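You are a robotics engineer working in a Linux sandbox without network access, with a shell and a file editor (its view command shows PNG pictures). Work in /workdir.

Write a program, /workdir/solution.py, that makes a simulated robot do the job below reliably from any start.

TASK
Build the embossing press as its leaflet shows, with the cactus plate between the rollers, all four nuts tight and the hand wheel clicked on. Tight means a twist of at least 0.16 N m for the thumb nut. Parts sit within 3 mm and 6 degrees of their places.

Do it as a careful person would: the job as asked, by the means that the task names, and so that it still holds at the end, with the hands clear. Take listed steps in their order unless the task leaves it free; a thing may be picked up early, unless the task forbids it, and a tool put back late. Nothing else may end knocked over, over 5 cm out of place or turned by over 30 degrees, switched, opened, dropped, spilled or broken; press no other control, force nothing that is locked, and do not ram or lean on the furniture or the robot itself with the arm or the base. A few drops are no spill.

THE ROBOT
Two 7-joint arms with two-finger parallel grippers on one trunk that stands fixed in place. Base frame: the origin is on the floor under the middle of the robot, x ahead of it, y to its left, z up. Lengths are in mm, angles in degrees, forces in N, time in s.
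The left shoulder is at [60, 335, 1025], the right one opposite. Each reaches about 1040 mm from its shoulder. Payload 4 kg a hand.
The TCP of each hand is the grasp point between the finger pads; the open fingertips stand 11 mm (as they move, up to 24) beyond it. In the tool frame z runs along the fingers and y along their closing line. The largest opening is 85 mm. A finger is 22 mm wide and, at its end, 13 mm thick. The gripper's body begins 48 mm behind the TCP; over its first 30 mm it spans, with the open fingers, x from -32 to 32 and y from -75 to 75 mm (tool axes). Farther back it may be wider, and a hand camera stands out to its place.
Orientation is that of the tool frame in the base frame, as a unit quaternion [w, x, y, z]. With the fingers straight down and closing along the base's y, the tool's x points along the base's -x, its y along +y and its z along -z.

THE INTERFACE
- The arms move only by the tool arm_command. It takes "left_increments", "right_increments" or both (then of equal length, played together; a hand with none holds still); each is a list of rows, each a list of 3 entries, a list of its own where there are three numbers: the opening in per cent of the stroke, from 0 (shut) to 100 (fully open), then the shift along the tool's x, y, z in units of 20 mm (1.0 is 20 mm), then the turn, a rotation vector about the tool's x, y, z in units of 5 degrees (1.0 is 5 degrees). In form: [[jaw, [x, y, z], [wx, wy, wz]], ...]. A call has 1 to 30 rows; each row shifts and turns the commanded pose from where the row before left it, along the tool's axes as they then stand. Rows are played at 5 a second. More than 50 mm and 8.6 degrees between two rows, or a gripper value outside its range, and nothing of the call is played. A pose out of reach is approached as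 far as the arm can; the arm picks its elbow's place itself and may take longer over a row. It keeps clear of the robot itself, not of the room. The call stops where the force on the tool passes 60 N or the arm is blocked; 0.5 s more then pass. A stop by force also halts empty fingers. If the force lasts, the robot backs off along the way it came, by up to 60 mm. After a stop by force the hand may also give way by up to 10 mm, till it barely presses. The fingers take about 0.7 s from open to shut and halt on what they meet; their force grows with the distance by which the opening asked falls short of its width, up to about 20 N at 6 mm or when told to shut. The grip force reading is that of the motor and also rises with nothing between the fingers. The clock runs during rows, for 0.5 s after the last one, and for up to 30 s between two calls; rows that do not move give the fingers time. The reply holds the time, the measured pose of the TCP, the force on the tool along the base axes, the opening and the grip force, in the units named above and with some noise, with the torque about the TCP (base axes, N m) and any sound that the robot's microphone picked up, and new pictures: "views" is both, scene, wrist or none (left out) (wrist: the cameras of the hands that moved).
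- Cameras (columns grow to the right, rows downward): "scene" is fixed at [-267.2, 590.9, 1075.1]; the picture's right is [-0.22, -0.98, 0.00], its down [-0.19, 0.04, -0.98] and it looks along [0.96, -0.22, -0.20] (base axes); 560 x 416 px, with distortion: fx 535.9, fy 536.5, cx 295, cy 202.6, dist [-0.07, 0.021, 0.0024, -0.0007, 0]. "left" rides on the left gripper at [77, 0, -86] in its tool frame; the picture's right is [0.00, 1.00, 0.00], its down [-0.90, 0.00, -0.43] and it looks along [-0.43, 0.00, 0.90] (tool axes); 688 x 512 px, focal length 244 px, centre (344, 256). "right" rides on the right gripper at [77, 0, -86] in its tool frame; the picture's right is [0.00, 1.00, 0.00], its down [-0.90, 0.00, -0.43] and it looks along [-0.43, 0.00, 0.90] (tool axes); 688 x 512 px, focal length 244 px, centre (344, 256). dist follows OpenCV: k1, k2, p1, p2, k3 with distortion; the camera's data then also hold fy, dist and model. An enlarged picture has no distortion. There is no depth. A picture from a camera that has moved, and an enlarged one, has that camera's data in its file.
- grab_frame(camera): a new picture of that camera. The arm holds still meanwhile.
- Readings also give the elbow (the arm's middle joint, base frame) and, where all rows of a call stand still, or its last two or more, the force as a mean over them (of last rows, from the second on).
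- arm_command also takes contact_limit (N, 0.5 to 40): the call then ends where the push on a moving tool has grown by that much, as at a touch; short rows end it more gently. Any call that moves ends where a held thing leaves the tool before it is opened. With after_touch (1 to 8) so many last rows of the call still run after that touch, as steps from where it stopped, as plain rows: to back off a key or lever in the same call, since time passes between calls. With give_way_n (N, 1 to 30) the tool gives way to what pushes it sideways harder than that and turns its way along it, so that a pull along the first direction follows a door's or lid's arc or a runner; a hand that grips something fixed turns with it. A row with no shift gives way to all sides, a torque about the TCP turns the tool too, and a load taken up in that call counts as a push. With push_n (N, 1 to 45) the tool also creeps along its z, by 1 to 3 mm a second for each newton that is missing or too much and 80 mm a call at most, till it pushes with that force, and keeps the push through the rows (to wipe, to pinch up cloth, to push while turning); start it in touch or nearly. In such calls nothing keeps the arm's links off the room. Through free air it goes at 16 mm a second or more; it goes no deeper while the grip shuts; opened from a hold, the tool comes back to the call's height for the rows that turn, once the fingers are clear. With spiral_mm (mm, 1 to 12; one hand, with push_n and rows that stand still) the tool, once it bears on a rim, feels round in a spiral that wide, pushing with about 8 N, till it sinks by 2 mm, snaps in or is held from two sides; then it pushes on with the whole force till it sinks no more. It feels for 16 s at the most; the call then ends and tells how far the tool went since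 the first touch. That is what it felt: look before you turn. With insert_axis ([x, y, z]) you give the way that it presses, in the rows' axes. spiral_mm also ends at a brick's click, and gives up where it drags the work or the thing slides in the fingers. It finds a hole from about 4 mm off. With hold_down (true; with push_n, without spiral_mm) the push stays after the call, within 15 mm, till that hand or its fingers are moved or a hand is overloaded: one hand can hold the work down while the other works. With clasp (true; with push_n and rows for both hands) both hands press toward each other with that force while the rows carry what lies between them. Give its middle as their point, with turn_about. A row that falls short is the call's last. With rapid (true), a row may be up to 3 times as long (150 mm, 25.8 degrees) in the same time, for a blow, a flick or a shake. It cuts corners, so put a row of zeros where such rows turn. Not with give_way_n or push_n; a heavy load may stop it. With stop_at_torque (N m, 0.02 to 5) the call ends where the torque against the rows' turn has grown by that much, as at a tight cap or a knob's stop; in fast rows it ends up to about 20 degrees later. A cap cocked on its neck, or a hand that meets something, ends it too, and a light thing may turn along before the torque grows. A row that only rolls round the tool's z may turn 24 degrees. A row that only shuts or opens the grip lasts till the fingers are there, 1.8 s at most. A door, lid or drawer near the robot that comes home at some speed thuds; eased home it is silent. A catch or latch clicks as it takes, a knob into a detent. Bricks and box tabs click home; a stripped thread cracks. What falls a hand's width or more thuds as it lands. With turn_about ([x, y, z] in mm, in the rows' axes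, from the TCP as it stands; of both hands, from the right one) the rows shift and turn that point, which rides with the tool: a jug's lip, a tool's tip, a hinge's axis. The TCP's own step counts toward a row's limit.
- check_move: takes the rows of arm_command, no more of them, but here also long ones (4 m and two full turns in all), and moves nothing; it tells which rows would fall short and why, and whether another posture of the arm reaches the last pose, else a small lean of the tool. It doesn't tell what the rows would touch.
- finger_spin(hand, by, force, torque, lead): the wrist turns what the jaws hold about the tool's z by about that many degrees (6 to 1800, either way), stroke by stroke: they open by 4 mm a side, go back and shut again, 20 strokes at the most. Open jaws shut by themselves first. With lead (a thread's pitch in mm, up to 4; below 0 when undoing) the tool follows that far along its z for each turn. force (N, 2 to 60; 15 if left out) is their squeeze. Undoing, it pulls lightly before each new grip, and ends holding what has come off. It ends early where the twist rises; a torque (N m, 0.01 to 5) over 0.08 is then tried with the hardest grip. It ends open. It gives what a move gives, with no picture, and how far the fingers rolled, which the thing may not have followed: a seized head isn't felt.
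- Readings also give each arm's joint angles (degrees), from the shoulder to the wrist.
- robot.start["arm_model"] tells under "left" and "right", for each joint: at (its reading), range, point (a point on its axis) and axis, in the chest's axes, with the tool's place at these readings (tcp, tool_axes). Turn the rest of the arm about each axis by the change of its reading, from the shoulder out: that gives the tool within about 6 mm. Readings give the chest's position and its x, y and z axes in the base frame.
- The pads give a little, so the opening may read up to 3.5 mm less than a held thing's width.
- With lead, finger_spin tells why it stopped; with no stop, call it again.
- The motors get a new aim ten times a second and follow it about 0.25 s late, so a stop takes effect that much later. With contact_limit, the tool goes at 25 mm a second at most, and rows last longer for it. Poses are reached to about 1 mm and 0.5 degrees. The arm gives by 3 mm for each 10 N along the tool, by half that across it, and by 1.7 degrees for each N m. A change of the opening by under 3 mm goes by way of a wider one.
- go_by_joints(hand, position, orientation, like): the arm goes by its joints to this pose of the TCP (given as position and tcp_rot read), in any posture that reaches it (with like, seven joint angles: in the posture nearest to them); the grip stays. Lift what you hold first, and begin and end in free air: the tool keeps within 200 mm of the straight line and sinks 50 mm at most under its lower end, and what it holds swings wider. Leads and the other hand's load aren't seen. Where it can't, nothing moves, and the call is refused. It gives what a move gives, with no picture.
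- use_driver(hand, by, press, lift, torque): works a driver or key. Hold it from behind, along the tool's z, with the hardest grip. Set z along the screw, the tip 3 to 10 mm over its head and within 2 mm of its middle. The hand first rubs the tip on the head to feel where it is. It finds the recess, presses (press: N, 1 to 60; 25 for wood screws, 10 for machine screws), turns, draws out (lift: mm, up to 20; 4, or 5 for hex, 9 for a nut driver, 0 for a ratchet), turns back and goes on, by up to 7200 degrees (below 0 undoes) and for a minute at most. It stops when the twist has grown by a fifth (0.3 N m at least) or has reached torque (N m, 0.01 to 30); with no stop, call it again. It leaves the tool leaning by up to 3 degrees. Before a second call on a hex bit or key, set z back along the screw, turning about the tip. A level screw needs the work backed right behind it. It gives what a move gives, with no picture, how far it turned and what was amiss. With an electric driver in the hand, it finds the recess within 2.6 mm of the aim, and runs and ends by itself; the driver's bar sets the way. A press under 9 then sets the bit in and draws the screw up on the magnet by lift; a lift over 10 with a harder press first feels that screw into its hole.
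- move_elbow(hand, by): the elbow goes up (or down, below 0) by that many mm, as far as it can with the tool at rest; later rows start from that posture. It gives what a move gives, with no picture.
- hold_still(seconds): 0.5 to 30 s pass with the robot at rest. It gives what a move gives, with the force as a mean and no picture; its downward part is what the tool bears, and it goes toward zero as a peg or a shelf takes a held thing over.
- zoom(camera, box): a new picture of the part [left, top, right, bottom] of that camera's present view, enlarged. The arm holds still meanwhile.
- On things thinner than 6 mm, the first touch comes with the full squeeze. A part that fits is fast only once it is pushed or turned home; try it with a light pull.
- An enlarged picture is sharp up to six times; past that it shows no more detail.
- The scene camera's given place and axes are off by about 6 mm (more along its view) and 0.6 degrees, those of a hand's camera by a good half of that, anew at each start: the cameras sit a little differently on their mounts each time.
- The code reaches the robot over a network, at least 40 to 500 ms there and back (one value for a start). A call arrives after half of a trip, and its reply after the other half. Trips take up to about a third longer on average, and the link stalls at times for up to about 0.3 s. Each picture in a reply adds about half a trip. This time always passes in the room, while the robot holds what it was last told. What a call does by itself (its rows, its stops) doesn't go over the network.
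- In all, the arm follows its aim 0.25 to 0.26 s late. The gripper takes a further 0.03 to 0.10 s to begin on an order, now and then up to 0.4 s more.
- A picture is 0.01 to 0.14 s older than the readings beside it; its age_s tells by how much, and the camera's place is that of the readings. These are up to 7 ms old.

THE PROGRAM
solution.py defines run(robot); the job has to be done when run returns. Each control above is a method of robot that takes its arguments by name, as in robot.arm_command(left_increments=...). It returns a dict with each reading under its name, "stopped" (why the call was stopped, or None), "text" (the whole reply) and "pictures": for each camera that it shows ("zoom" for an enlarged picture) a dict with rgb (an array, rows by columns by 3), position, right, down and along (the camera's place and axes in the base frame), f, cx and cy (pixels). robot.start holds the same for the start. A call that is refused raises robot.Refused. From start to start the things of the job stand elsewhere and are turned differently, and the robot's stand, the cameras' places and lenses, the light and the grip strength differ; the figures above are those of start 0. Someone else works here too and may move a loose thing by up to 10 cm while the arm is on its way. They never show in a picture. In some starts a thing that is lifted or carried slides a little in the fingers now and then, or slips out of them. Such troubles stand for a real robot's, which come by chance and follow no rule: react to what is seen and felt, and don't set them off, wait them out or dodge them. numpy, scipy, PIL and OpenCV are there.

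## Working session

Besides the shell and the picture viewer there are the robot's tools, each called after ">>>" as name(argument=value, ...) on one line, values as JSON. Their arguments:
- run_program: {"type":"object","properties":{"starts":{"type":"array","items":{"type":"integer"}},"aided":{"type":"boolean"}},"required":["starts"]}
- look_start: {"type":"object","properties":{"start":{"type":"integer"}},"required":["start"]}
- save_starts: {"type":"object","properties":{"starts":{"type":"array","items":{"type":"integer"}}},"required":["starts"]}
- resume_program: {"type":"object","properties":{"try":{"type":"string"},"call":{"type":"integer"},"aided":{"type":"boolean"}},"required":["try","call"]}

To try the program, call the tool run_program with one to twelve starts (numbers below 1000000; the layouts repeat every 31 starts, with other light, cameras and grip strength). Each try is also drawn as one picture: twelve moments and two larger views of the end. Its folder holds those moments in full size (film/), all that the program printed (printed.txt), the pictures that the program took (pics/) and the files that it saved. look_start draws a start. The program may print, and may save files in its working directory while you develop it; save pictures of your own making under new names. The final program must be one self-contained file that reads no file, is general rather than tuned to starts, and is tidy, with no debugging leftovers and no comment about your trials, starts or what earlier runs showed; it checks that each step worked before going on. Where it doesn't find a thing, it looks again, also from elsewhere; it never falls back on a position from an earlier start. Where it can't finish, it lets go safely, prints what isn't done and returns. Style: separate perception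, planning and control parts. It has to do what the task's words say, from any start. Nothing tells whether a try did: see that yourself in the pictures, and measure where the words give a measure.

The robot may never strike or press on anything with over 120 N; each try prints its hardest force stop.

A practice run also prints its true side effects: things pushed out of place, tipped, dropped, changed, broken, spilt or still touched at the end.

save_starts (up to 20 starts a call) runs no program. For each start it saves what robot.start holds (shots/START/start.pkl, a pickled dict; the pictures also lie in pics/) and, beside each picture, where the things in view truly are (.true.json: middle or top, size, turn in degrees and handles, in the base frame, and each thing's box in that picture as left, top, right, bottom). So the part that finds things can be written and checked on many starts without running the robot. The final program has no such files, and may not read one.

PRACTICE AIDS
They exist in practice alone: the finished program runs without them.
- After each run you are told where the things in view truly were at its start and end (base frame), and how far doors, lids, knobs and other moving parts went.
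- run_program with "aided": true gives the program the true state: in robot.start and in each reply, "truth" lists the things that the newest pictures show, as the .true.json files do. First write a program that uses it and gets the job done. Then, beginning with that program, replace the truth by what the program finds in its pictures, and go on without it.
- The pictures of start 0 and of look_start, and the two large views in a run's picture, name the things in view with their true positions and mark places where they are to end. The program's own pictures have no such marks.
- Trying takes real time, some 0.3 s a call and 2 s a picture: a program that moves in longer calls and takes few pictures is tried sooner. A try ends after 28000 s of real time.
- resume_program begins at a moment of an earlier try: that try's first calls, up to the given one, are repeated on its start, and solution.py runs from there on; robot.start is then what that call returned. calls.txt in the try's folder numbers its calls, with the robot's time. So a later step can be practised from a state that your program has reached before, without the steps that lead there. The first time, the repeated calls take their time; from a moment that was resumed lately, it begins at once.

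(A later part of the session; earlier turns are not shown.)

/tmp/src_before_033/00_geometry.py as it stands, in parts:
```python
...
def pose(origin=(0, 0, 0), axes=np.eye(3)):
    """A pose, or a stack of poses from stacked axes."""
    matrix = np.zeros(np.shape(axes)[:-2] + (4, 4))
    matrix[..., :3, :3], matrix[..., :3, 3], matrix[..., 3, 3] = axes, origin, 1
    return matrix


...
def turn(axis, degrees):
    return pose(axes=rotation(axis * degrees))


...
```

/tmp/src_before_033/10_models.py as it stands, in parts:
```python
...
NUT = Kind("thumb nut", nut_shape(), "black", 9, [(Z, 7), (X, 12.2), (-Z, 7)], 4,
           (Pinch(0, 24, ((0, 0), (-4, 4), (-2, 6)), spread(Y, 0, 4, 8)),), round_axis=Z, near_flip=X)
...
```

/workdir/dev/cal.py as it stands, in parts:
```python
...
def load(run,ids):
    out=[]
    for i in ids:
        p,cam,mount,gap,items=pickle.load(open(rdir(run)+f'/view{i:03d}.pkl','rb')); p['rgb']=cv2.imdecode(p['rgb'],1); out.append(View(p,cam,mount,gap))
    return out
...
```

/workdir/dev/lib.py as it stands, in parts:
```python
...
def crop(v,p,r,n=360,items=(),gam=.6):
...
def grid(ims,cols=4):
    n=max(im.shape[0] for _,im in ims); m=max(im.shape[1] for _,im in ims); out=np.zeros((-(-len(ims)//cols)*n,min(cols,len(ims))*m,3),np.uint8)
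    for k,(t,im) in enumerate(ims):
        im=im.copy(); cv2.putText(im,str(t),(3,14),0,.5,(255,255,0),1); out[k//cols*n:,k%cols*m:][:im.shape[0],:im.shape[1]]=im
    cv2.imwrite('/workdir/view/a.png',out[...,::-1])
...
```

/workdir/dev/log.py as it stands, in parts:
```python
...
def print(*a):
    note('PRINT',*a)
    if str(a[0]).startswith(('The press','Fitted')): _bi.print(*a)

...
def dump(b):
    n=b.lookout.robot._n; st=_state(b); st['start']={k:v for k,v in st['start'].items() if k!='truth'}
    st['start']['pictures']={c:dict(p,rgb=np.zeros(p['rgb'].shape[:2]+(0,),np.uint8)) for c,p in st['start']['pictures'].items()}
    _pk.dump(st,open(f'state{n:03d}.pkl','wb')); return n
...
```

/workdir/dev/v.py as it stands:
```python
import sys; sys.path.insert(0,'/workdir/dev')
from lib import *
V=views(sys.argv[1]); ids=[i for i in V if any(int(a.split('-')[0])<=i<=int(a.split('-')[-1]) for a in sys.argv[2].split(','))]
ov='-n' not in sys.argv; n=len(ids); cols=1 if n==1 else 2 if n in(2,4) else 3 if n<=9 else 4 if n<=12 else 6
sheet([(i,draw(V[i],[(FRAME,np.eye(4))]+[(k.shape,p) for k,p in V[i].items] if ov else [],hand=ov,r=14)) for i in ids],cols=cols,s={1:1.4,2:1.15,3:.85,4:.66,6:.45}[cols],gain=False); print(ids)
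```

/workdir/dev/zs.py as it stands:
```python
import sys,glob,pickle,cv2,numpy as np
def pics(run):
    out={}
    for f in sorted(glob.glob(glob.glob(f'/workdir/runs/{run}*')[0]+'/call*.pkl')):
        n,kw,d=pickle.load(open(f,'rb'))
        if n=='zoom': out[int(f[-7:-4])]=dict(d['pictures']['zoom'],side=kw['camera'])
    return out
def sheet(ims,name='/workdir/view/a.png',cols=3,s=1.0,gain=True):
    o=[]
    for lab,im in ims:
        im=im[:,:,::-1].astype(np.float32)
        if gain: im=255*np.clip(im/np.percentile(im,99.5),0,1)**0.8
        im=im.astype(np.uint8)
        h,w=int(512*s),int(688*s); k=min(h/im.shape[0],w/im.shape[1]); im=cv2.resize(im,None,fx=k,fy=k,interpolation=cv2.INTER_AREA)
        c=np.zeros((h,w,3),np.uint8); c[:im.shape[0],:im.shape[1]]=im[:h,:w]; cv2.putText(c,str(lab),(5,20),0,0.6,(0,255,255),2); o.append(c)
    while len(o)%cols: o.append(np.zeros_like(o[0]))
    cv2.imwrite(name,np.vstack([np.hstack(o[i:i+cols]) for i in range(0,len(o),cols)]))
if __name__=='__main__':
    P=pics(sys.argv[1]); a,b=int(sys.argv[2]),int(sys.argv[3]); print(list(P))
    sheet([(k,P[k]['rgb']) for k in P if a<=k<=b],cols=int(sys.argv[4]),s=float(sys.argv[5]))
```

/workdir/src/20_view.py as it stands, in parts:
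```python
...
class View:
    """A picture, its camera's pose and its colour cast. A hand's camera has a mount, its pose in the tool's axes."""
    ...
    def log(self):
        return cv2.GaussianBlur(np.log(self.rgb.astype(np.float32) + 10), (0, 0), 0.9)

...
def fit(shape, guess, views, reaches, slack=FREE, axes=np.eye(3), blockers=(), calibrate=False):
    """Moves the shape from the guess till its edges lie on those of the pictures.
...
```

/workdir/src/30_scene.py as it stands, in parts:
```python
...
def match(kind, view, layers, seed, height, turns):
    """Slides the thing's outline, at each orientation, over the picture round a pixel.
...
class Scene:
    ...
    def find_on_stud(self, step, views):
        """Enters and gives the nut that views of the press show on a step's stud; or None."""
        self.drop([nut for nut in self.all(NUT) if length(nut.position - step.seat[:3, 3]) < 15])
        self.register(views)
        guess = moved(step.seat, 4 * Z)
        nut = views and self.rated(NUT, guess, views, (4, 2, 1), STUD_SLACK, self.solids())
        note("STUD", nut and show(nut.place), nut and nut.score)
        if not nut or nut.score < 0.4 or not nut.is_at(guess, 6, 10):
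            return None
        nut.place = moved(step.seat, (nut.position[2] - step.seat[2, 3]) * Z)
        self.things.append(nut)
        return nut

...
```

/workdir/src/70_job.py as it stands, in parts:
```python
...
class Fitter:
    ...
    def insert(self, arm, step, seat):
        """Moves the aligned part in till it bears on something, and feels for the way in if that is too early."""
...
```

>>> run_program(starts=[219,220,222,245])

```text
start 219: the program ran to its end; ended at 2331 s after 697 calls; force stops 0; side effects: none; picture: runs/033_start219/film.png
truly, at the start (base frame, mm): brass bearing block middle [584.0, -446.0, 756.0], turned -171.0 degrees; brass bearing block middle [587.0, -288.0, 756.0], turned -115.0 degrees; brass bearing block middle [576.0, -223.0, 756.0], turned -27.0 degrees; brass bearing block middle [824.0, -444.0, 756.0], turned 160.0 degrees; steel roller middle [583.0, 94.0, 761.0], turned -76.0 degrees; black roller middle [576.0, 160.0, 761.0], turned -76.0 degrees; cactus embossing plate middle [750.0, -100.0, 759.0], turned -90.0 degrees; feed table middle [909.0, 178.0, 743.0], turned -116.0 degrees; yellow cap bar middle [672.0, -269.0, 751.0], turned 172.0 degrees; feed table middle [686.0, -284.0, 743.0], turned -77.0 degrees; yellow cap bar middle [547.0, -82.0, 745.0], turned 137.0 degrees; thumb nut middle [682.0, 207.0, 747.0], turned 5.0 degrees; thumb nut middle [756.0, 133.0, 747.0], turned -21.0 degrees; thumb nut middle [751.0, 224.0, 747.0], turned -4.0 degrees; thumb nut middle [692.0, 99.0, 747.0], turned 12.0 degrees; red hand wheel middle [667.0, -429.0, 771.0], turned -117.0 degrees
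truly, at the end (base frame, mm): brass bearing block middle [675.0, -100.0, 799.0], turned -90.0 degrees; brass bearing block middle [595.0, -100.0, 766.0], turned -90.0 degrees; brass bearing block middle [675.0, -100.0, 766.0], turned 90.0 degrees; brass bearing block middle [595.0, -100.0, 799.0], turned 90.0 degrees; steel roller middle [626.0, -100.0, 777.0], turned -90.0 degrees; black roller middle [636.0, -100.0, 809.0], turned -90.0 degrees; cactus embossing plate middle [636.0, -100.0, 793.0], turned -90.0 degrees; feed table middle [635.0, -158.0, 787.0], turned -90.0 degrees; yellow cap bar middle [675.0, -99.0, 820.0], turned -90.0 degrees; feed table middle [635.0, -42.0, 787.0], turned -90.0 degrees; yellow cap bar middle [596.0, -100.0, 820.0], turned -90.0 degrees; thumb nut middle [595.0, -71.0, 832.0], turned -82.0 degrees; thumb nut middle [675.0, -129.0, 832.0], turned -82.0 degrees; thumb nut middle [595.0, -129.0, 832.0], turned -155.0 degrees; thumb nut middle [675.0, -71.0, 832.0], turned -20.0 degrees; red hand wheel middle [569.0, -100.0, 777.0], turned -90.0 degrees
The press is built.

start 220: the program ran to its end; ended at 2249 s after 703 calls; force stops 0; side effects: none; picture: runs/033_start220/film.png
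truly, at the start (base frame, mm): brass bearing block middle [736.0, 84.0, 756.0], turned -117.0 degrees; brass bearing block middle [905.0, 150.0, 756.0], turned -22.0 degrees; brass bearing block middle [622.0, 156.0, 756.0], turned -100.0 degrees; brass bearing block middle [666.0, 85.0, 756.0], turned -34.0 degrees; steel roller middle [431.0, 433.0, 761.0], turned -36.0 degrees; black roller middle [383.0, 480.0, 761.0], turned -36.0 degrees; cactus embossing plate middle [672.0, 389.0, 759.0], turned -45.0 degrees; feed table middle [564.0, 667.0, 751.0], turned 38.0 degrees; yellow cap bar middle [716.0, 204.0, 745.0], turned 97.0 degrees; feed table middle [692.0, 240.0, 753.0], turned -114.0 degrees; yellow cap bar middle [473.0, 729.0, 745.0], turned -140.0 degrees; thumb nut middle [449.0, 583.0, 747.0], turned 33.0 degrees; thumb nut middle [489.0, 539.0, 747.0], turned -128.0 degrees; thumb nut middle [503.0, 669.0, 751.0], turned 63.0 degrees; thumb nut middle [550.0, 620.0, 747.0], turned 55.0 degrees; red hand wheel middle [856.0, 199.0, 771.0], turned -51.0 degrees
truly, at the end (base frame, mm): brass bearing block middle [562.0, 279.0, 766.0], turned -45.0 degrees; brass bearing block middle [619.0, 336.0, 799.0], turned -45.0 degrees; brass bearing block middle [562.0, 279.0, 799.0], turned -45.0 degrees; brass bearing block middle [619.0, 336.0, 766.0], turned -45.0 degrees; steel roller middle [584.0, 302.0, 777.0], turned -45.0 degrees; black roller middle [591.0, 308.0, 809.0], turned -45.0 degrees; cactus embossing plate middle [590.0, 306.0, 793.0], turned -45.0 degrees; feed table middle [550.0, 348.0, 787.0], turned 135.0 degrees; yellow cap bar middle [619.0, 335.0, 820.0], turned 135.0 degrees; feed table middle [631.0, 266.0, 787.0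], turned -45.0 degrees; yellow cap bar middle [562.0, 279.0, 820.0], turned 135.0 degrees; thumb nut middle [598.0, 356.0, 832.0], turned -26.0 degrees; thumb nut middle [583.0, 259.0, 832.0], turned 174.0 degrees; thumb nut middle [542.0, 300.0, 832.0], turned 23.0 degrees; thumb nut middle [639.0, 315.0, 832.0], turned 83.0 degrees; red hand wheel middle [543.0, 261.0, 777.0], turned -45.0 degrees
The press is built.

start 222: the program ran to its end; ended at 3075 s after 824 calls; force stops 0; side effects: none; picture: runs/033_start222/film.png
truly, at the start (base frame, mm): brass bearing block middle [289.0, -633.0, 756.0], turned 51.0 degrees; brass bearing block middle [346.0, -788.0, 756.0], turned 116.0 degrees; brass bearing block middle [221.0, -571.0, 756.0], turned 6.0 degrees; brass bearing block middle [399.0, -582.0, 756.0], turned -173.0 degrees; steel roller middle [552.0, -286.0, 761.0], turned -138.0 degrees; black roller middle [608.0, -250.0, 761.0], turned -138.0 degrees; cactus embossing plate middle [525.0, -534.0, 759.0], turned -136.0 degrees; feed table middle [410.0, -362.0, 743.0], turned -129.0 degrees; yellow cap bar middle [190.0, -656.0, 745.0], turned -73.0 degrees; feed table middle [407.0, -764.0, 743.0], turned 136.0 degrees; yellow cap bar middle [555.0, -427.0, 745.0], turned -135.0 degrees; thumb nut middle [665.0, -360.0, 747.0], turned -47.0 degrees; thumb nut middle [700.0, -310.0, 747.0], turned -25.0 degrees; thumb nut middle [813.0, -389.0, 747.0], turned -41.0 degrees; thumb nut middle [758.0, -325.0, 747.0], turned 106.0 degrees; red hand wheel middle [323.0, -709.0, 771.0], turned -143.0 degrees
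truly, at the end (base frame, mm): brass bearing block middle [421.0, -421.0, 766.0], turned -135.0 degrees; brass bearing block middle [421.0, -420.0, 799.0], turned -135.0 degrees; brass bearing block middle [478.0, -477.0, 766.0], turned 45.0 degrees; brass bearing block middle [478.0, -477.0, 799.0], turned -135.0 degrees; steel roller middle [443.0, -443.0, 777.0], turned -135.0 degrees; black roller middle [450.0, -449.0, 809.0], turned -135.0 degrees; cactus embossing plate middle [450.0, -449.0, 793.0], turned -135.0 degrees; feed table middle [408.0, -491.0, 787.0], turned 45.0 degrees; yellow cap bar middle [477.0, -477.0, 820.0], turned -135.0 degrees; feed table middle [490.0, -407.0, 787.0], turned -135.0 degrees; yellow cap bar middle [421.0, -420.0, 820.0], turned -134.0 degrees; thumb nut middle [498.0, -457.0, 832.0], turned -106.0 degrees; thumb nut middle [400.0, -441.0, 832.0], turned -64.0 degrees; thumb nut middle [457.0, -498.0, 832.0], turned -79.0 degrees; thumb nut middle [441.0, -400.0, 832.0], turned 47.0 degrees; red hand wheel middle [402.0, -402.0, 777.0], turned -135.0 degrees
solution.py:2865: UserWarning: Gimbal lock detected. Setting third angle to zero since it is not possible to uniquely determine all angles.
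  self.handler.relay(thing, transfer)
The press is built.

start 245: the program ran to its end; ended at 2432 s after 871 calls; force stops 0; side effects: none; picture: runs/033_start245/film.png
truly, at the start (base frame, mm): brass bearing block middle [668.0, -315.0, 756.0], turned 40.0 degrees; brass bearing block middle [546.0, -400.0, 756.0], turned 80.0 degrees; brass bearing block middle [544.0, -202.0, 756.0], turned -138.0 degrees; brass bearing block middle [551.0, -93.0, 756.0], turned 50.0 degrees; steel roller middle [609.0, 43.0, 761.0], turned -86.0 degrees; black roller middle [614.0, 109.0, 761.0], turned -86.0 degrees; cactus embossing plate middle [742.0, -121.0, 759.0], turned -87.0 degrees; feed table middle [644.0, -36.0, 751.0], turned 161.0 degrees; yellow cap bar middle [810.0, -410.0, 745.0], turned 66.0 degrees; feed table middle [660.0, -415.0, 743.0], turned 78.0 degrees; yellow cap bar middle [697.0, 173.0, 745.0], turned 6.0 degrees; thumb nut middle [873.0, 142.0, 747.0], turned -4.0 degrees; thumb nut middle [739.0, 114.0, 747.0], turned -11.0 degrees; thumb nut middle [821.0, 183.0, 747.0], turned 11.0 degrees; thumb nut middle [822.0, 116.0, 747.0], turned 161.0 degrees; red hand wheel middle [743.0, -400.0, 771.0], turned -96.0 degrees
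truly, at the end (base frame, mm): brass bearing block middle [595.0, -150.0, 799.0], turned 90.0 degrees; brass bearing block middle [675.0, -150.0, 766.0], turned 90.0 degrees; brass bearing block middle [595.0, -150.0, 766.0], turned -90.0 degrees; brass bearing block middle [675.0, -150.0, 799.0], turned -90.0 degrees; steel roller middle [626.0, -150.0, 777.0], turned -90.0 degrees; black roller middle [635.0, -150.0, 809.0], turned -90.0 degrees; cactus embossing plate middle [634.0, -150.0, 793.0], turned -90.0 degrees; feed table middle [635.0, -92.0, 787.0], turned -90.0 degrees; yellow cap bar middle [675.0, -150.0, 820.0], turned -90.0 degrees; feed table middle [635.0, -208.0, 787.0], turned 90.0 degrees; yellow cap bar middle [595.0, -150.0, 820.0], turned -90.0 degrees; thumb nut middle [675.0, -179.0, 832.0], turned -34.0 degrees; thumb nut middle [595.0, -179.0, 832.0], turned 101.0 degrees; thumb nut middle [595.0, -121.0, 832.0], turned 12.0 degrees; thumb nut middle [675.0, -121.0, 832.0], turned 134.0 degrees; red hand wheel middle [569.0, -150.0, 777.0], turned -90.0 degrees
The press is built.
```

```bash
cd /workdir; for s in 219 220 222 245; do echo "== $s"; python3 dev/s.py 033_start$s 'thumb nut' 900 | grep -E "DEV|PRINT|STUD|spun|stopped" | grep -vE "twist at|sank and" | cut -c1-150; tail -1 runs/033_start$s/log.txt; grep -E "MEASURED|stuck" runs/033_start$s/log.txt; done; grep -A7 "DEV pulls" -A40 runs/033_start219/log.txt | grep -E "arm_command" | sed -E 's/ r[0-9.]+ c[0-9]+//; s/ T\[[^]]*\]//; s/ j7.*j6 [-0-9.]+//' | cut -c1-200
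```

```text
== 219
417 DEV leaves the nut on its stud
418 PRINT thumb nut 1: dev: left on the stud
434 STUD [-29 40.3 98.3 0 -0.1 -0.8] 0.57
442 spun 2174 1718.15
469 DEV grips askew
477 PRINT thumb nut 2: the nut sits too askew in the hand to be turned
478 go_by_joints stopped (right hand): the held thing left the tool
478 PRINT thumb nut 2: the right arm was stopped on its way
493 STUD [30.3 38.7 96.4 0 0.2 -5.2] 4.88e-05
515 spun 2164 1980.0
560 DEV leaves the nut on its stud
561 PRINT thumb nut 3: dev: left on the stud
577 STUD [-29.1 -40.3 97.6 0 -0.9 -0.7] 0.41
577 DEV pulls at a threaded nut
592 PRINT thumb nut 3: the thumb nut is stuck
598 STUD [-29.8 -40.6 96.2 0 -0.4 0] 0.79
605 spun 1767 964.13
655 spun 2162 1980.0
real 1753.1141304969788 cpu 279.556855897
PRINT thumb nut 3: the thumb nut is stuck
MEASURED cactus plate [0.1 0.9 52.7 -0.0 0.0 0.1] 0.9289116380009295 352
== 220
411 DEV leaves the nut on its stud
412 PRINT thumb nut 1: dev: left on the stud
462 STUD [-29.2 40.3 98.6 0 0.8 -0] 0.50
470 spun 2184 1830.96
477 DEV grips askew
477 PRINT thumb nut 2: the left arm finds no clear way
483 STUD [28.8 40 95 0 -0.8 2.9] 0.00
512 STUD [27.5 38.5 98.8 0 4.8 1] 0.04
540 STUD [28.7 39.7 95 -0.1 -1.7 3.7] 0.00
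564 spun 2183 1980.0
589 DEV leaves the nut on its stud
590 PRINT thumb nut 3: dev: left on the stud
607 STUD [-29.1 -40.4 96.3 0 -0.5 0.5] 0.65
607 DEV pulls at a threaded nut
622 PRINT thumb nut 3: the thumb nut is stuck
628 STUD [-29.3 -40.3 97.6 0 -0.3 0.3] 0.88
635 spun 1786 1475.90
663 spun 2146 1980.0
real 1669.3754484653473 cpu 262.721168573
PRINT thumb nut 3: the thumb nut is stuck
MEASURED cactus plate [0.7 -1.2 52.7 0.3 -0.3 -0.3] 0.8769519137978332 359
== 222
419 DEV leaves the nut on its stud
420 PRINT thumb nut 1: dev: left on the stud
436 STUD [-29.6 40.3 97.5 0 0 -0.9] 0.58
444 spun 2166 1454.16
451 DEV grips askew
456 PRINT thumb nut 2: the right arm finds no clear way
464 STUD [27.9 38.3 97.3 0 1.2 -1.7] 4.13e-05
478 go_by_joints stopped (right hand): the held thing left the tool
478 PRINT thumb nut 2: the right arm was stopped on its way
493 STUD [27.9 38.4 95.2 0 0.2 -7] 7.58e-06
505 PRINT thumb nut 2: the thumb nut has left the hand
515 STUD [28.2 41.4 96.5 0 -1.1 2.6] 0.02
544 finger_spin fingers rolled: -310 | strokes: 2 | stopped: it has come off its thread and is still held
546 PRINT thumb nut 2: the thumb nut has left the hand
561 STUD [28 40.8 99.1 0 0.1 3.6] 0.03
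573 PRINT thumb nut 2: the fingers didn't close on the thumb nut
582 STUD [27.5 38.7 96.4 0 5.4 -0.1] 0.00
607 STUD [30.6 41.2 97.3 0 -0.3 2.7] 0.01
631 spun 2178 1980.0
700 DEV leaves the nut on its stud
701 PRINT thumb nut 3: dev: left on the stud
722 STUD [-29.4 -40.3 97 0 0.1 -0.7] 0.67
722 DEV pulls at a threaded nut
737 PRINT thumb nut 3: the thumb nut is stuck
743 STUD [-28.9 -40.6 96.6 0 0 0.1] 0.60
750 spun 1775 1123.64
778 spun 2187 1980.0
real 2226.8295040130615 cpu 325.151353238
PRINT thumb nut 3: the thumb nut is stuck
MEASURED cactus plate [-0.5 0.0 52.6 0.3 -0.3 0.4] 0.9633121943560315 315
== 245
465 go_by_joints heard: thud | stopped (right hand): the held thing left the tool
465 PRINT thumb nut 1: the right arm was stopped on its way
483 STUD [-29.4 40.4 99.5 -0.2 -6.1 3.5] 0.00
497 STUD [-28.2 39.3 98.3 -0.1 -2 5.7] 0.01
503 PRINT thumb nut 1: the thumb nut can't be taken hold of
509 STUD [-29.2 40.4 99.4 -0.1 -4.6 3.1] 0.00
543 STUD [-28.2 39 96.2 0 -0.4 -2.5] 0.00
562 DEV leaves the nut on its stud
563 PRINT thumb nut 1: dev: left on the stud
579 STUD [-29.4 39.5 97.9 0 -0.3 -0.4] 0.63
587 spun 2205 1595.10
625 DEV grips askew
630 arm_command stopped in row 2 (right hand): the held thing left the tool
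631 PRINT thumb nut 2: the fingers didn't close on the thumb nut
639 STUD [29.1 39.5 97.4 -0.1 3.8 -2.5] 0.00
672 STUD [28.9 39.3 94.9 0.1 -4.1 -2.3] 0.03
698 spun 2174 1980.0
754 DEV leaves the nut on its stud
755 PRINT thumb nut 3: dev: left on the stud
772 STUD [-29.4 -40.9 95.6 0 -0.1 0.4] 0.59
772 DEV pulls at a threaded nut
787 PRINT thumb nut 3: the thumb nut is stuck
793 STUD [-29.3 -40.3 97.9 0 -1.3 -1.3] 0.66
800 spun 1796 1591.22
828 spun 2183 1980.0
real 2159.576467514038 cpu 565.661839277
PRINT thumb nut 3: the thumb nut is stuck
MEASURED cactus plate [0.9 -1.4 52.5 0.0 0.0 0.0] 0.9212905990020716 372
#584 arm_command {'right_increments': 3} t=1747.3 [597.9, -65.8, 891.0] F[-0.8, -0.4, 0.2] gap 39.9 
#585 arm_command {'right_increments': 9, 'contact_limit': 6} t=1750.1 [597.5, -67.5, 856.8] F[0.3, -0.9, 0.8] gap 39.9 
#586 arm_command {'right_increments': 2} t=1752.1 [598.0, -67.9, 857.2] F[0.4, 0.2, -0.1] gap 22.3 
#587 arm_command {'right_increments': 2} t=1753.4 [598.0, -67.9, 857.2] F[-0.6, 0.2, -0.5] gap 22.3 
#588 arm_command {'right_increments': 5, 'contact_limit': 20} t=1755.1 [598.0, -67.9, 857.3] F[0.3, -1.3, 0.3] gap 22.3 stopped in row 4 (right hand): the force on the tool changed by as much as was a
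#589 arm_command {'right_increments': 1, 'contact_limit': 6} t=1756.2 [598.0, -67.9, 857.3] F[0.0, 0.3, -2.9] gap 22.3 
#590 arm_command {'right_increments': 2} t=1757.6 [597.5, -69.0, 858.7] F[-0.3, -0.3, 0.1] gap 39.5 
#591 arm_command {'right_increments': 6} t=1759.7 [597.7, -67.4, 901.9] F[-0.9, 0.0, -0.1] gap 39.5 
#592 arm_command {'right_increments': 2} t=1761.6 [595.1, -67.0, 900.6] F[-0.1, -0.5, -0.3] gap 85.3 
```

```bash
cd /workdir; sed -i 's/nut.score < 0.4 or/nut.score < 0.22 or/' src/30_scene.py; python3 dev/s.py 033_start222 'thumb nut 2' 900 | grep -vE "SEAT|STUD" | awk '$1>=464 && $1<=600' | cut -c1-175;  python3 dev/s.py 033_start245 'thumb nut 1' 900 | grep -vE "SEAT|STUD" | awk '$1>=464 && $1<=545' | cut -c1-175; export OMP_NUM_THREADS=1; python3 dev/v.py 033_start222 516-546
```

```text
469 inspected [-306.4 133 7 179.8 0 0.2] 0.87
469 TRANSFER right [0 0 22.7 90 0 180] [-306.4 133 29.7 149.8 0.1 -179.8] [29 40 114.7 120 0 180] [ 0.  0. 30.] 40 40 1.84
471 hover [-305.4 131.1 6.9 179.8 -0.1 0.1] 0.83 112 (2.08, 0.12)
477 in hand [0.2 -1.5 -0.5 0 -0.2 0.2] 0.91 69
478 go_by_joints stopped (right hand): the held thing left the tool
478 PRINT thumb nut 2: the right arm was stopped on its way
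478 STEP thumb nut 2 478
497 inspected [-206.7 150 7 -179.9 -0.1 180] 0.87
497 STAGING thumb nut right [0 -8.3 -21.2 -90 -37.5 0] [-206.7 141.7 28.2 -90 37.5 179.9] [-198.7 82.6 24.5 -150 -52.5 180] 33 104.24
500 hover [-206.7 150.4 6.7 -179.9 -0.1 -180] 0.92 109 (0.53, 0.06)
505 PRINT thumb nut 2: the thumb nut has left the hand
505 STEP thumb nut 2 505
519 inspected [-229.7 146.2 7 179 -0.2 -0.2] 0.72
519 TRANSFER right [0 0 22.7 90 0 180] [-229.7 146.1 29.7 -166 -0.2 179.8] [29 40 114.7 120 0 180] [ 0.  0. 30.] 40 40 3.13
522 hover [-230.3 146.5 6.3 179 -0.4 -0.2] 0.74 113 (0.97, 0.21)
528    slid [0.1 -3.1 -3.6 0 -0.1 -1.7] 0.79 72 firm 0.76 69
528 in hand [0.1 -1.6 -1.8 0 -0.1 -0] 0.76 69
534    slid [0.1 -1.5 -1.8 0 -0.2 -1.3] 0.74 71 firm 0.71 69
534 in hand [0 -0.4 -0.4 0 -0.1 -0] 0.71 69
536 inserted -3.29 [0 -0.6 3.3 -0.1 0 -0.1] [-0.14 -0.14  0.7 ]
537    slid [0 -1.1 -1.3 0 0 -1] 0.83 63 firm 0.79 65
537 in hand [0 -0.2 -0.3 0 0 -0] 0.79 65
537 to go -9.14
538 finger_spin fingers rolled: 940 | strokes: 6
539 finger_spin fingers rolled: 900 | strokes: 6
540 finger_spin fingers rolled: 900 | strokes: 6
541 finger_spin fingers rolled: 900 | strokes: 6
542 finger_spin fingers rolled: 900 | strokes: 6
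543 finger_spin fingers rolled: 720 | strokes: 5
544 finger_spin fingers rolled: -310 | strokes: 2 | stopped: it has come off its thread and is still held
546 PRINT thumb nut 2: the thumb nut has left the hand
546 STEP thumb nut 2 546
565 inspected [47.1 86.9 12.2 -86.2 -90 3.9] 0.83
565 STAGING thumb nut right [0 -24.7 0 -90 -90 0] [47.1 86.9 36.9 97.7 0 180] [-220 72 36.9 30 0 180] 40 58.57
569 hover [47.2 86.9 11.9 100.3 -89.9 178] 0.92 126 (0.30, 0.65)
573 PRINT thumb nut 2: the fingers didn't close on the thumb nut
573 STEP thumb nut 2 573
586 inspected [-298.3 215.9 7 179.1 -0.1 0.1] 0.81
586 STAGING thumb nut right [0 10.6 19.5 -90 -7.5 180] [-291 208.4 26.6 134.1 -7.5 -179.9] [-212.5 64.5 26.5 135 -7.5 180] 40 10.30
588 hover [-298.7 215.2 7.1 179.1 0 0.2] 0.80 113 (0.81, 0.09)
594    slid [-0.1 1.6 -1.6 0 0 -0.6] 0.91 69 firm 0.91 68
594 in hand [-0.2 1.4 -1.3 0 0 -0.3] 0.91 68
597 in hand [0 0.1 -0.2 0 0 -0.1] 0.91 67
465 go_by_joints heard: thud | stopped (right hand): the held thing left the tool
465 PRINT thumb nut 1: the right arm was stopped on its way
465 STEP thumb nut 1 465
491 STEP thumb nut 1 491
503 inspected [-15.3 -21.3 18.7 -90 -86.8 180] 0.58
503 PRINT thumb nut 1: the thumb nut can't be taken hold of
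503 STEP thumb nut 1 503
515 inspected [-266.9 186.6 7 178.1 0 0.1] 0.88
515 STAGING thumb nut left [0 3.9 20.5 -90 -30 180] [-269.8 184 27.5 43.1 -30 179.9] [175.7 -22.9 27.5 30 -30 180] 40 53.67
519 hover [-266.3 186 7 178.1 0 0] 0.80 95 (0.87, 0.05)
525 in hand [0.2 -0.6 -0.4 0 0.1 0.2] 0.87 61
529 in hand [0 0.1 -0.1 0 0 0.1] 0.88 61
533 STEP thumb nut 1 533
[517, 519, 522, 528, 534, 537]
```

View /workdir/view/a.png

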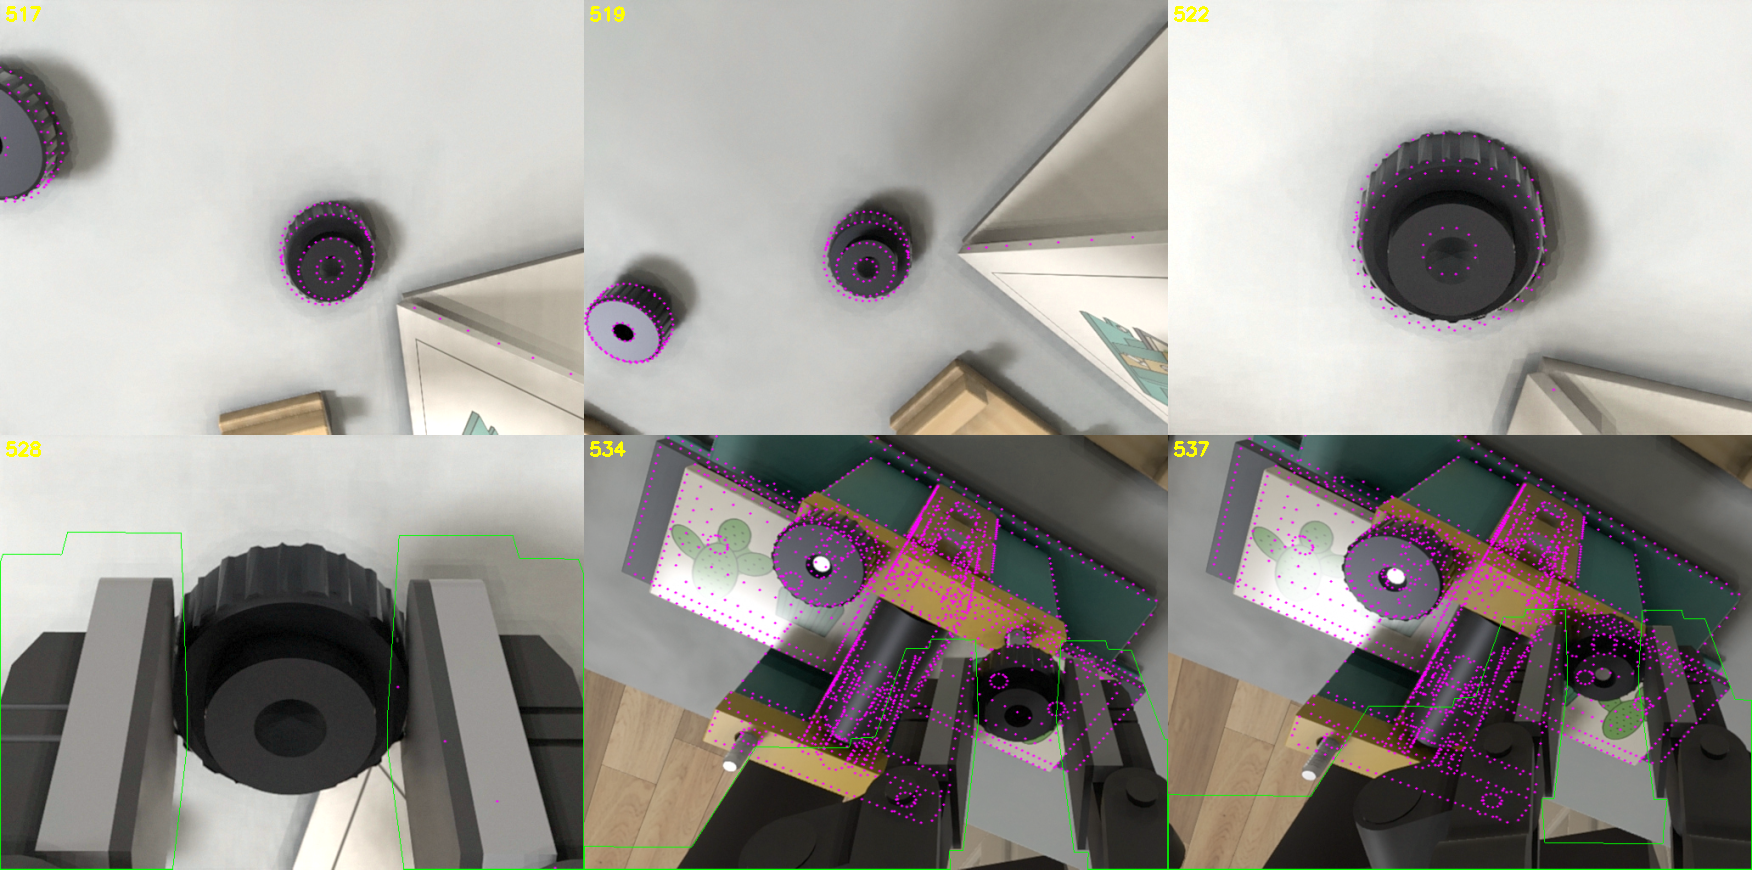

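```bash
cd /workdir; export OMP_NUM_THREADS=1 OPENBLAS_NUM_THREADS=1; cat > /tmp/t.py <<'E'
import sys,re; sys.path.insert(0,'/workdir/dev')
from lib import *
def loadview(d,i):
    p,cam,mount,gap,items=pickle.load(open(f'{d}/view{i:03d}.pkl','rb')); p['rgb']=cv2.imdecode(p['rgb'],1); return View(p,cam,mount,gap,p.get('tint',np.zeros(2)))
def P(s):
    v=[float(x) for x in s.split()]; return pose(v[:3],Rotation.from_euler('ZYX',v[3:],degrees=True).as_matrix())
cases=[]
for d in sorted(glob.glob('/workdir/runs/03[0-3]_*')+glob.glob('/workdir/runs/02[789]_*')):
    z=[];kind=None
    if not glob.glob(d+'/view*.pkl'): continue
    for l in open(d+'/log.txt'):
        m=re.match(r'#(\d+) zoom',l)
        if m: z.append(int(m[1]))
        if l.startswith('STEP'): step=l
        if l.startswith('inspected'): ins=(z[-2:],P(l.split('[')[1].split(']')[0]),float(l.split()[-1]))
        if l.startswith('TRANSFER'): kind='nut' in step
        if l.startswith('STAGING'): kind='nut' in l
        if l.startswith('hover') and kind:
            T=P(l.split('[')[1].split(']')[0]); kind=None
            if abs(T[2,2])>0.99 and T[2,3]<12: cases.append((d,ins,z[-1],T))
print(len(cases), sum(c[3][2,2]<0 for c in cases))
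pickle.dump(cases,open('/tmp/cases.pkl','wb'))
out=[]
for d,(ids,T0,s0),h,T in cases:
    v=loadview(d,h); up=T if T[2,2]>0 else T@turn(X,180); r=[]
    for g in (up,up@turn(X,180)):
        f=fit(NUT.shape,g,[v],(3,2,1),(4,4,0.3,0.3,0.3,3)); r.append(f.support)
    out.append((r[1]-r[0],r[0],r[1],d[14:],h,round(T[2,2])))
out.sort(reverse=True)
for o in out[:24]: print(*[round(x,2) if isinstance(x,float) else x for x in o])
print([ (round(o[0],2),o[3],o[4]) for o in out if o[5]<0])
print(np.percentile([o[0] for o in out],[1,10,50,90,95]))
D={(c[0][14:],c[2]):c for c in cases}
grid([(f'{o[0]:.2f} {o[5]}',crop(loadview(D[o[3],o[4]][0],o[4]),D[o[3],o[4]][3][:3,3],18,200)) for o in out[:24]],8)
E
time python3 /tmp/t.py
```

```text
409 8
0.25 0.67 0.91 030_start203 622 -1
0.24 0.64 0.89 032_start213 456 -1
0.23 0.69 0.92 033_start222 500 -1
0.18 0.68 0.86 032_start204 594 -1
0.18 0.69 0.87 027_start147 509 -1
0.17 0.7 0.87 032_start204 577 -1
0.17 0.72 0.88 032_start213 480 -1
0.15 0.71 0.86 032_start213 367 -1
0.13 0.76 0.89 033_start222 522 1
0.0 0.0 0.0 031_start201 758 1
0.0 0.0 0.0 031_start200 494 1
-0.07 0.73 0.66 030_start188 534 1
-0.09 0.76 0.66 028_start162 378 1
-0.1 0.66 0.56 032_start214 809 1
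-0.11 0.76 0.65 030_start203 470 1
-0.11 0.76 0.65 031_start193 604 1
-0.12 0.77 0.65 030_start188 603 1
-0.12 0.8 0.68 029_start175 573 1
-0.12 0.74 0.62 032_start218 415 1
-0.12 0.76 0.64 032_start214 755 1
-0.13 0.82 0.69 029_start175 438 1
-0.13 0.82 0.69 033_start219 451 1
-0.13 0.8 0.67 030_start185 465 1
-0.13 0.79 0.65 032_start214 698 1
[(0.25, '030_start203', 622), (0.24, '032_start213', 456), (0.23, '033_start222', 500), (0.18, '032_start204', 594), (0.18, '027_start147', 509), (0.17, '032_start204', 577), (0.17, '032_start213', 480), (0.15, '032_start213', 367)]
[-0.37 -0.33 -0.3  -0.16 -0.13]
real	0m45.519s
user	0m37.590s
sys	0m3.046s
```

View /workdir/view/a.png

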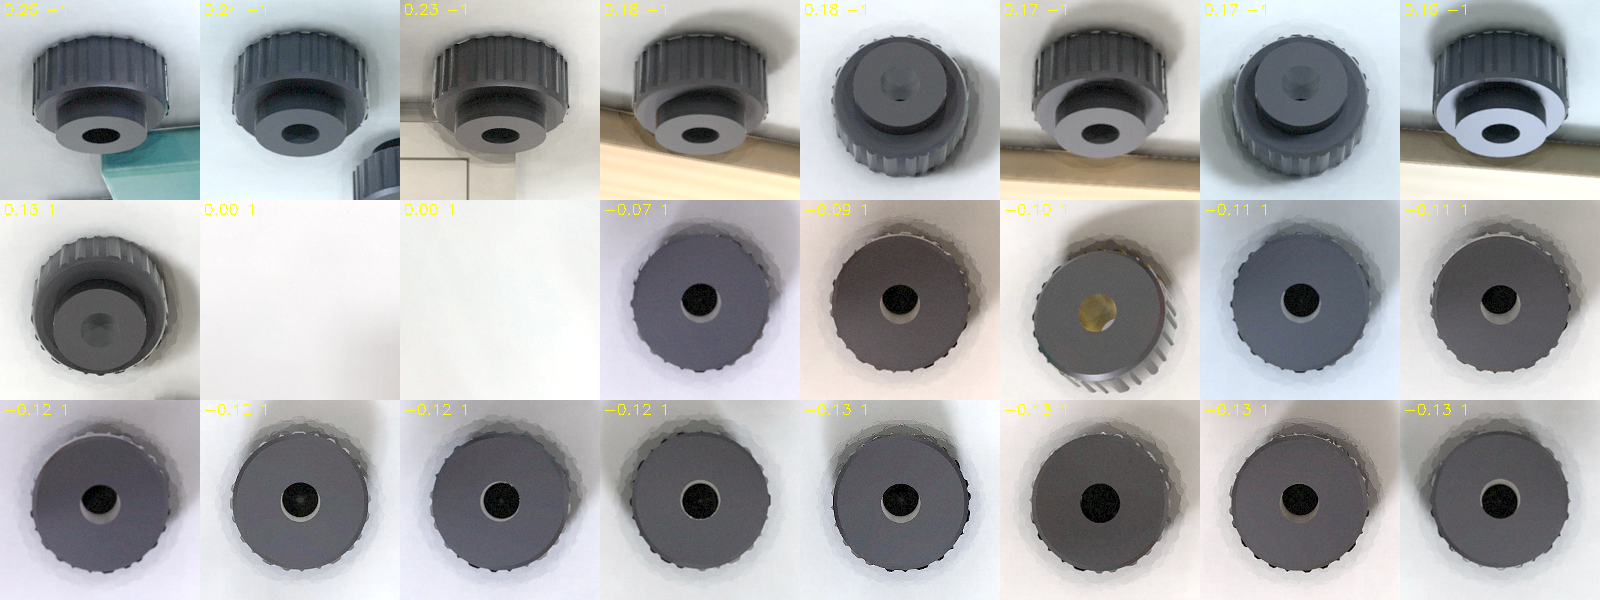

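```bash
cd /workdir; wc -l src/*; cat dev/ed.py; cat dev/build.py
```

```text
   225 src/00_geometry.py
   278 src/10_models.py
   271 src/20_view.py
   550 src/30_scene.py
   297 src/40_planning.py
   471 src/50_grips.py
   169 src/60_arm.py
   199 src/65_lookout.py
   478 src/70_job.py
  2938 total
def sub(f,a,b,n=1):
    f='/workdir/src/'+f if '/' not in f else f
    s=open(f).read(); assert a in s,(f,a); open(f,'w').write(s.replace(a,b) if n==0 else s.replace(a,b,n))
def span(f,a,b,new):
    f='/workdir/src/'+f
    s=open(f).read(); i=s.index(a); j=len(s) if b is None else s.index(b,i); open(f,'w').write(s[:i]+new+s[j:])
G,M,V,S,P,R,A,L,J='00_geometry.py 10_models.py 20_view.py 30_scene.py 40_planning.py 50_grips.py 60_arm.py 65_lookout.py 70_job.py'.split()
import glob,sys,re
src=''.join(open(f).read() for f in sorted(glob.glob('/workdir/src/*.py')))
if sys.argv[1:]==['final']:
    src=''.join(l for l in src.splitlines(True) if not l.lstrip().startswith('note('))
else:
    for f in sys.argv[1:]: src+='\n\n'+open(f).read()
    src+=open('/workdir/dev/log.py').read()
open('/workdir/solution.py','w').write(src); compile(src,'solution.py','exec'); print(len(src.splitlines()),'lines')
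```

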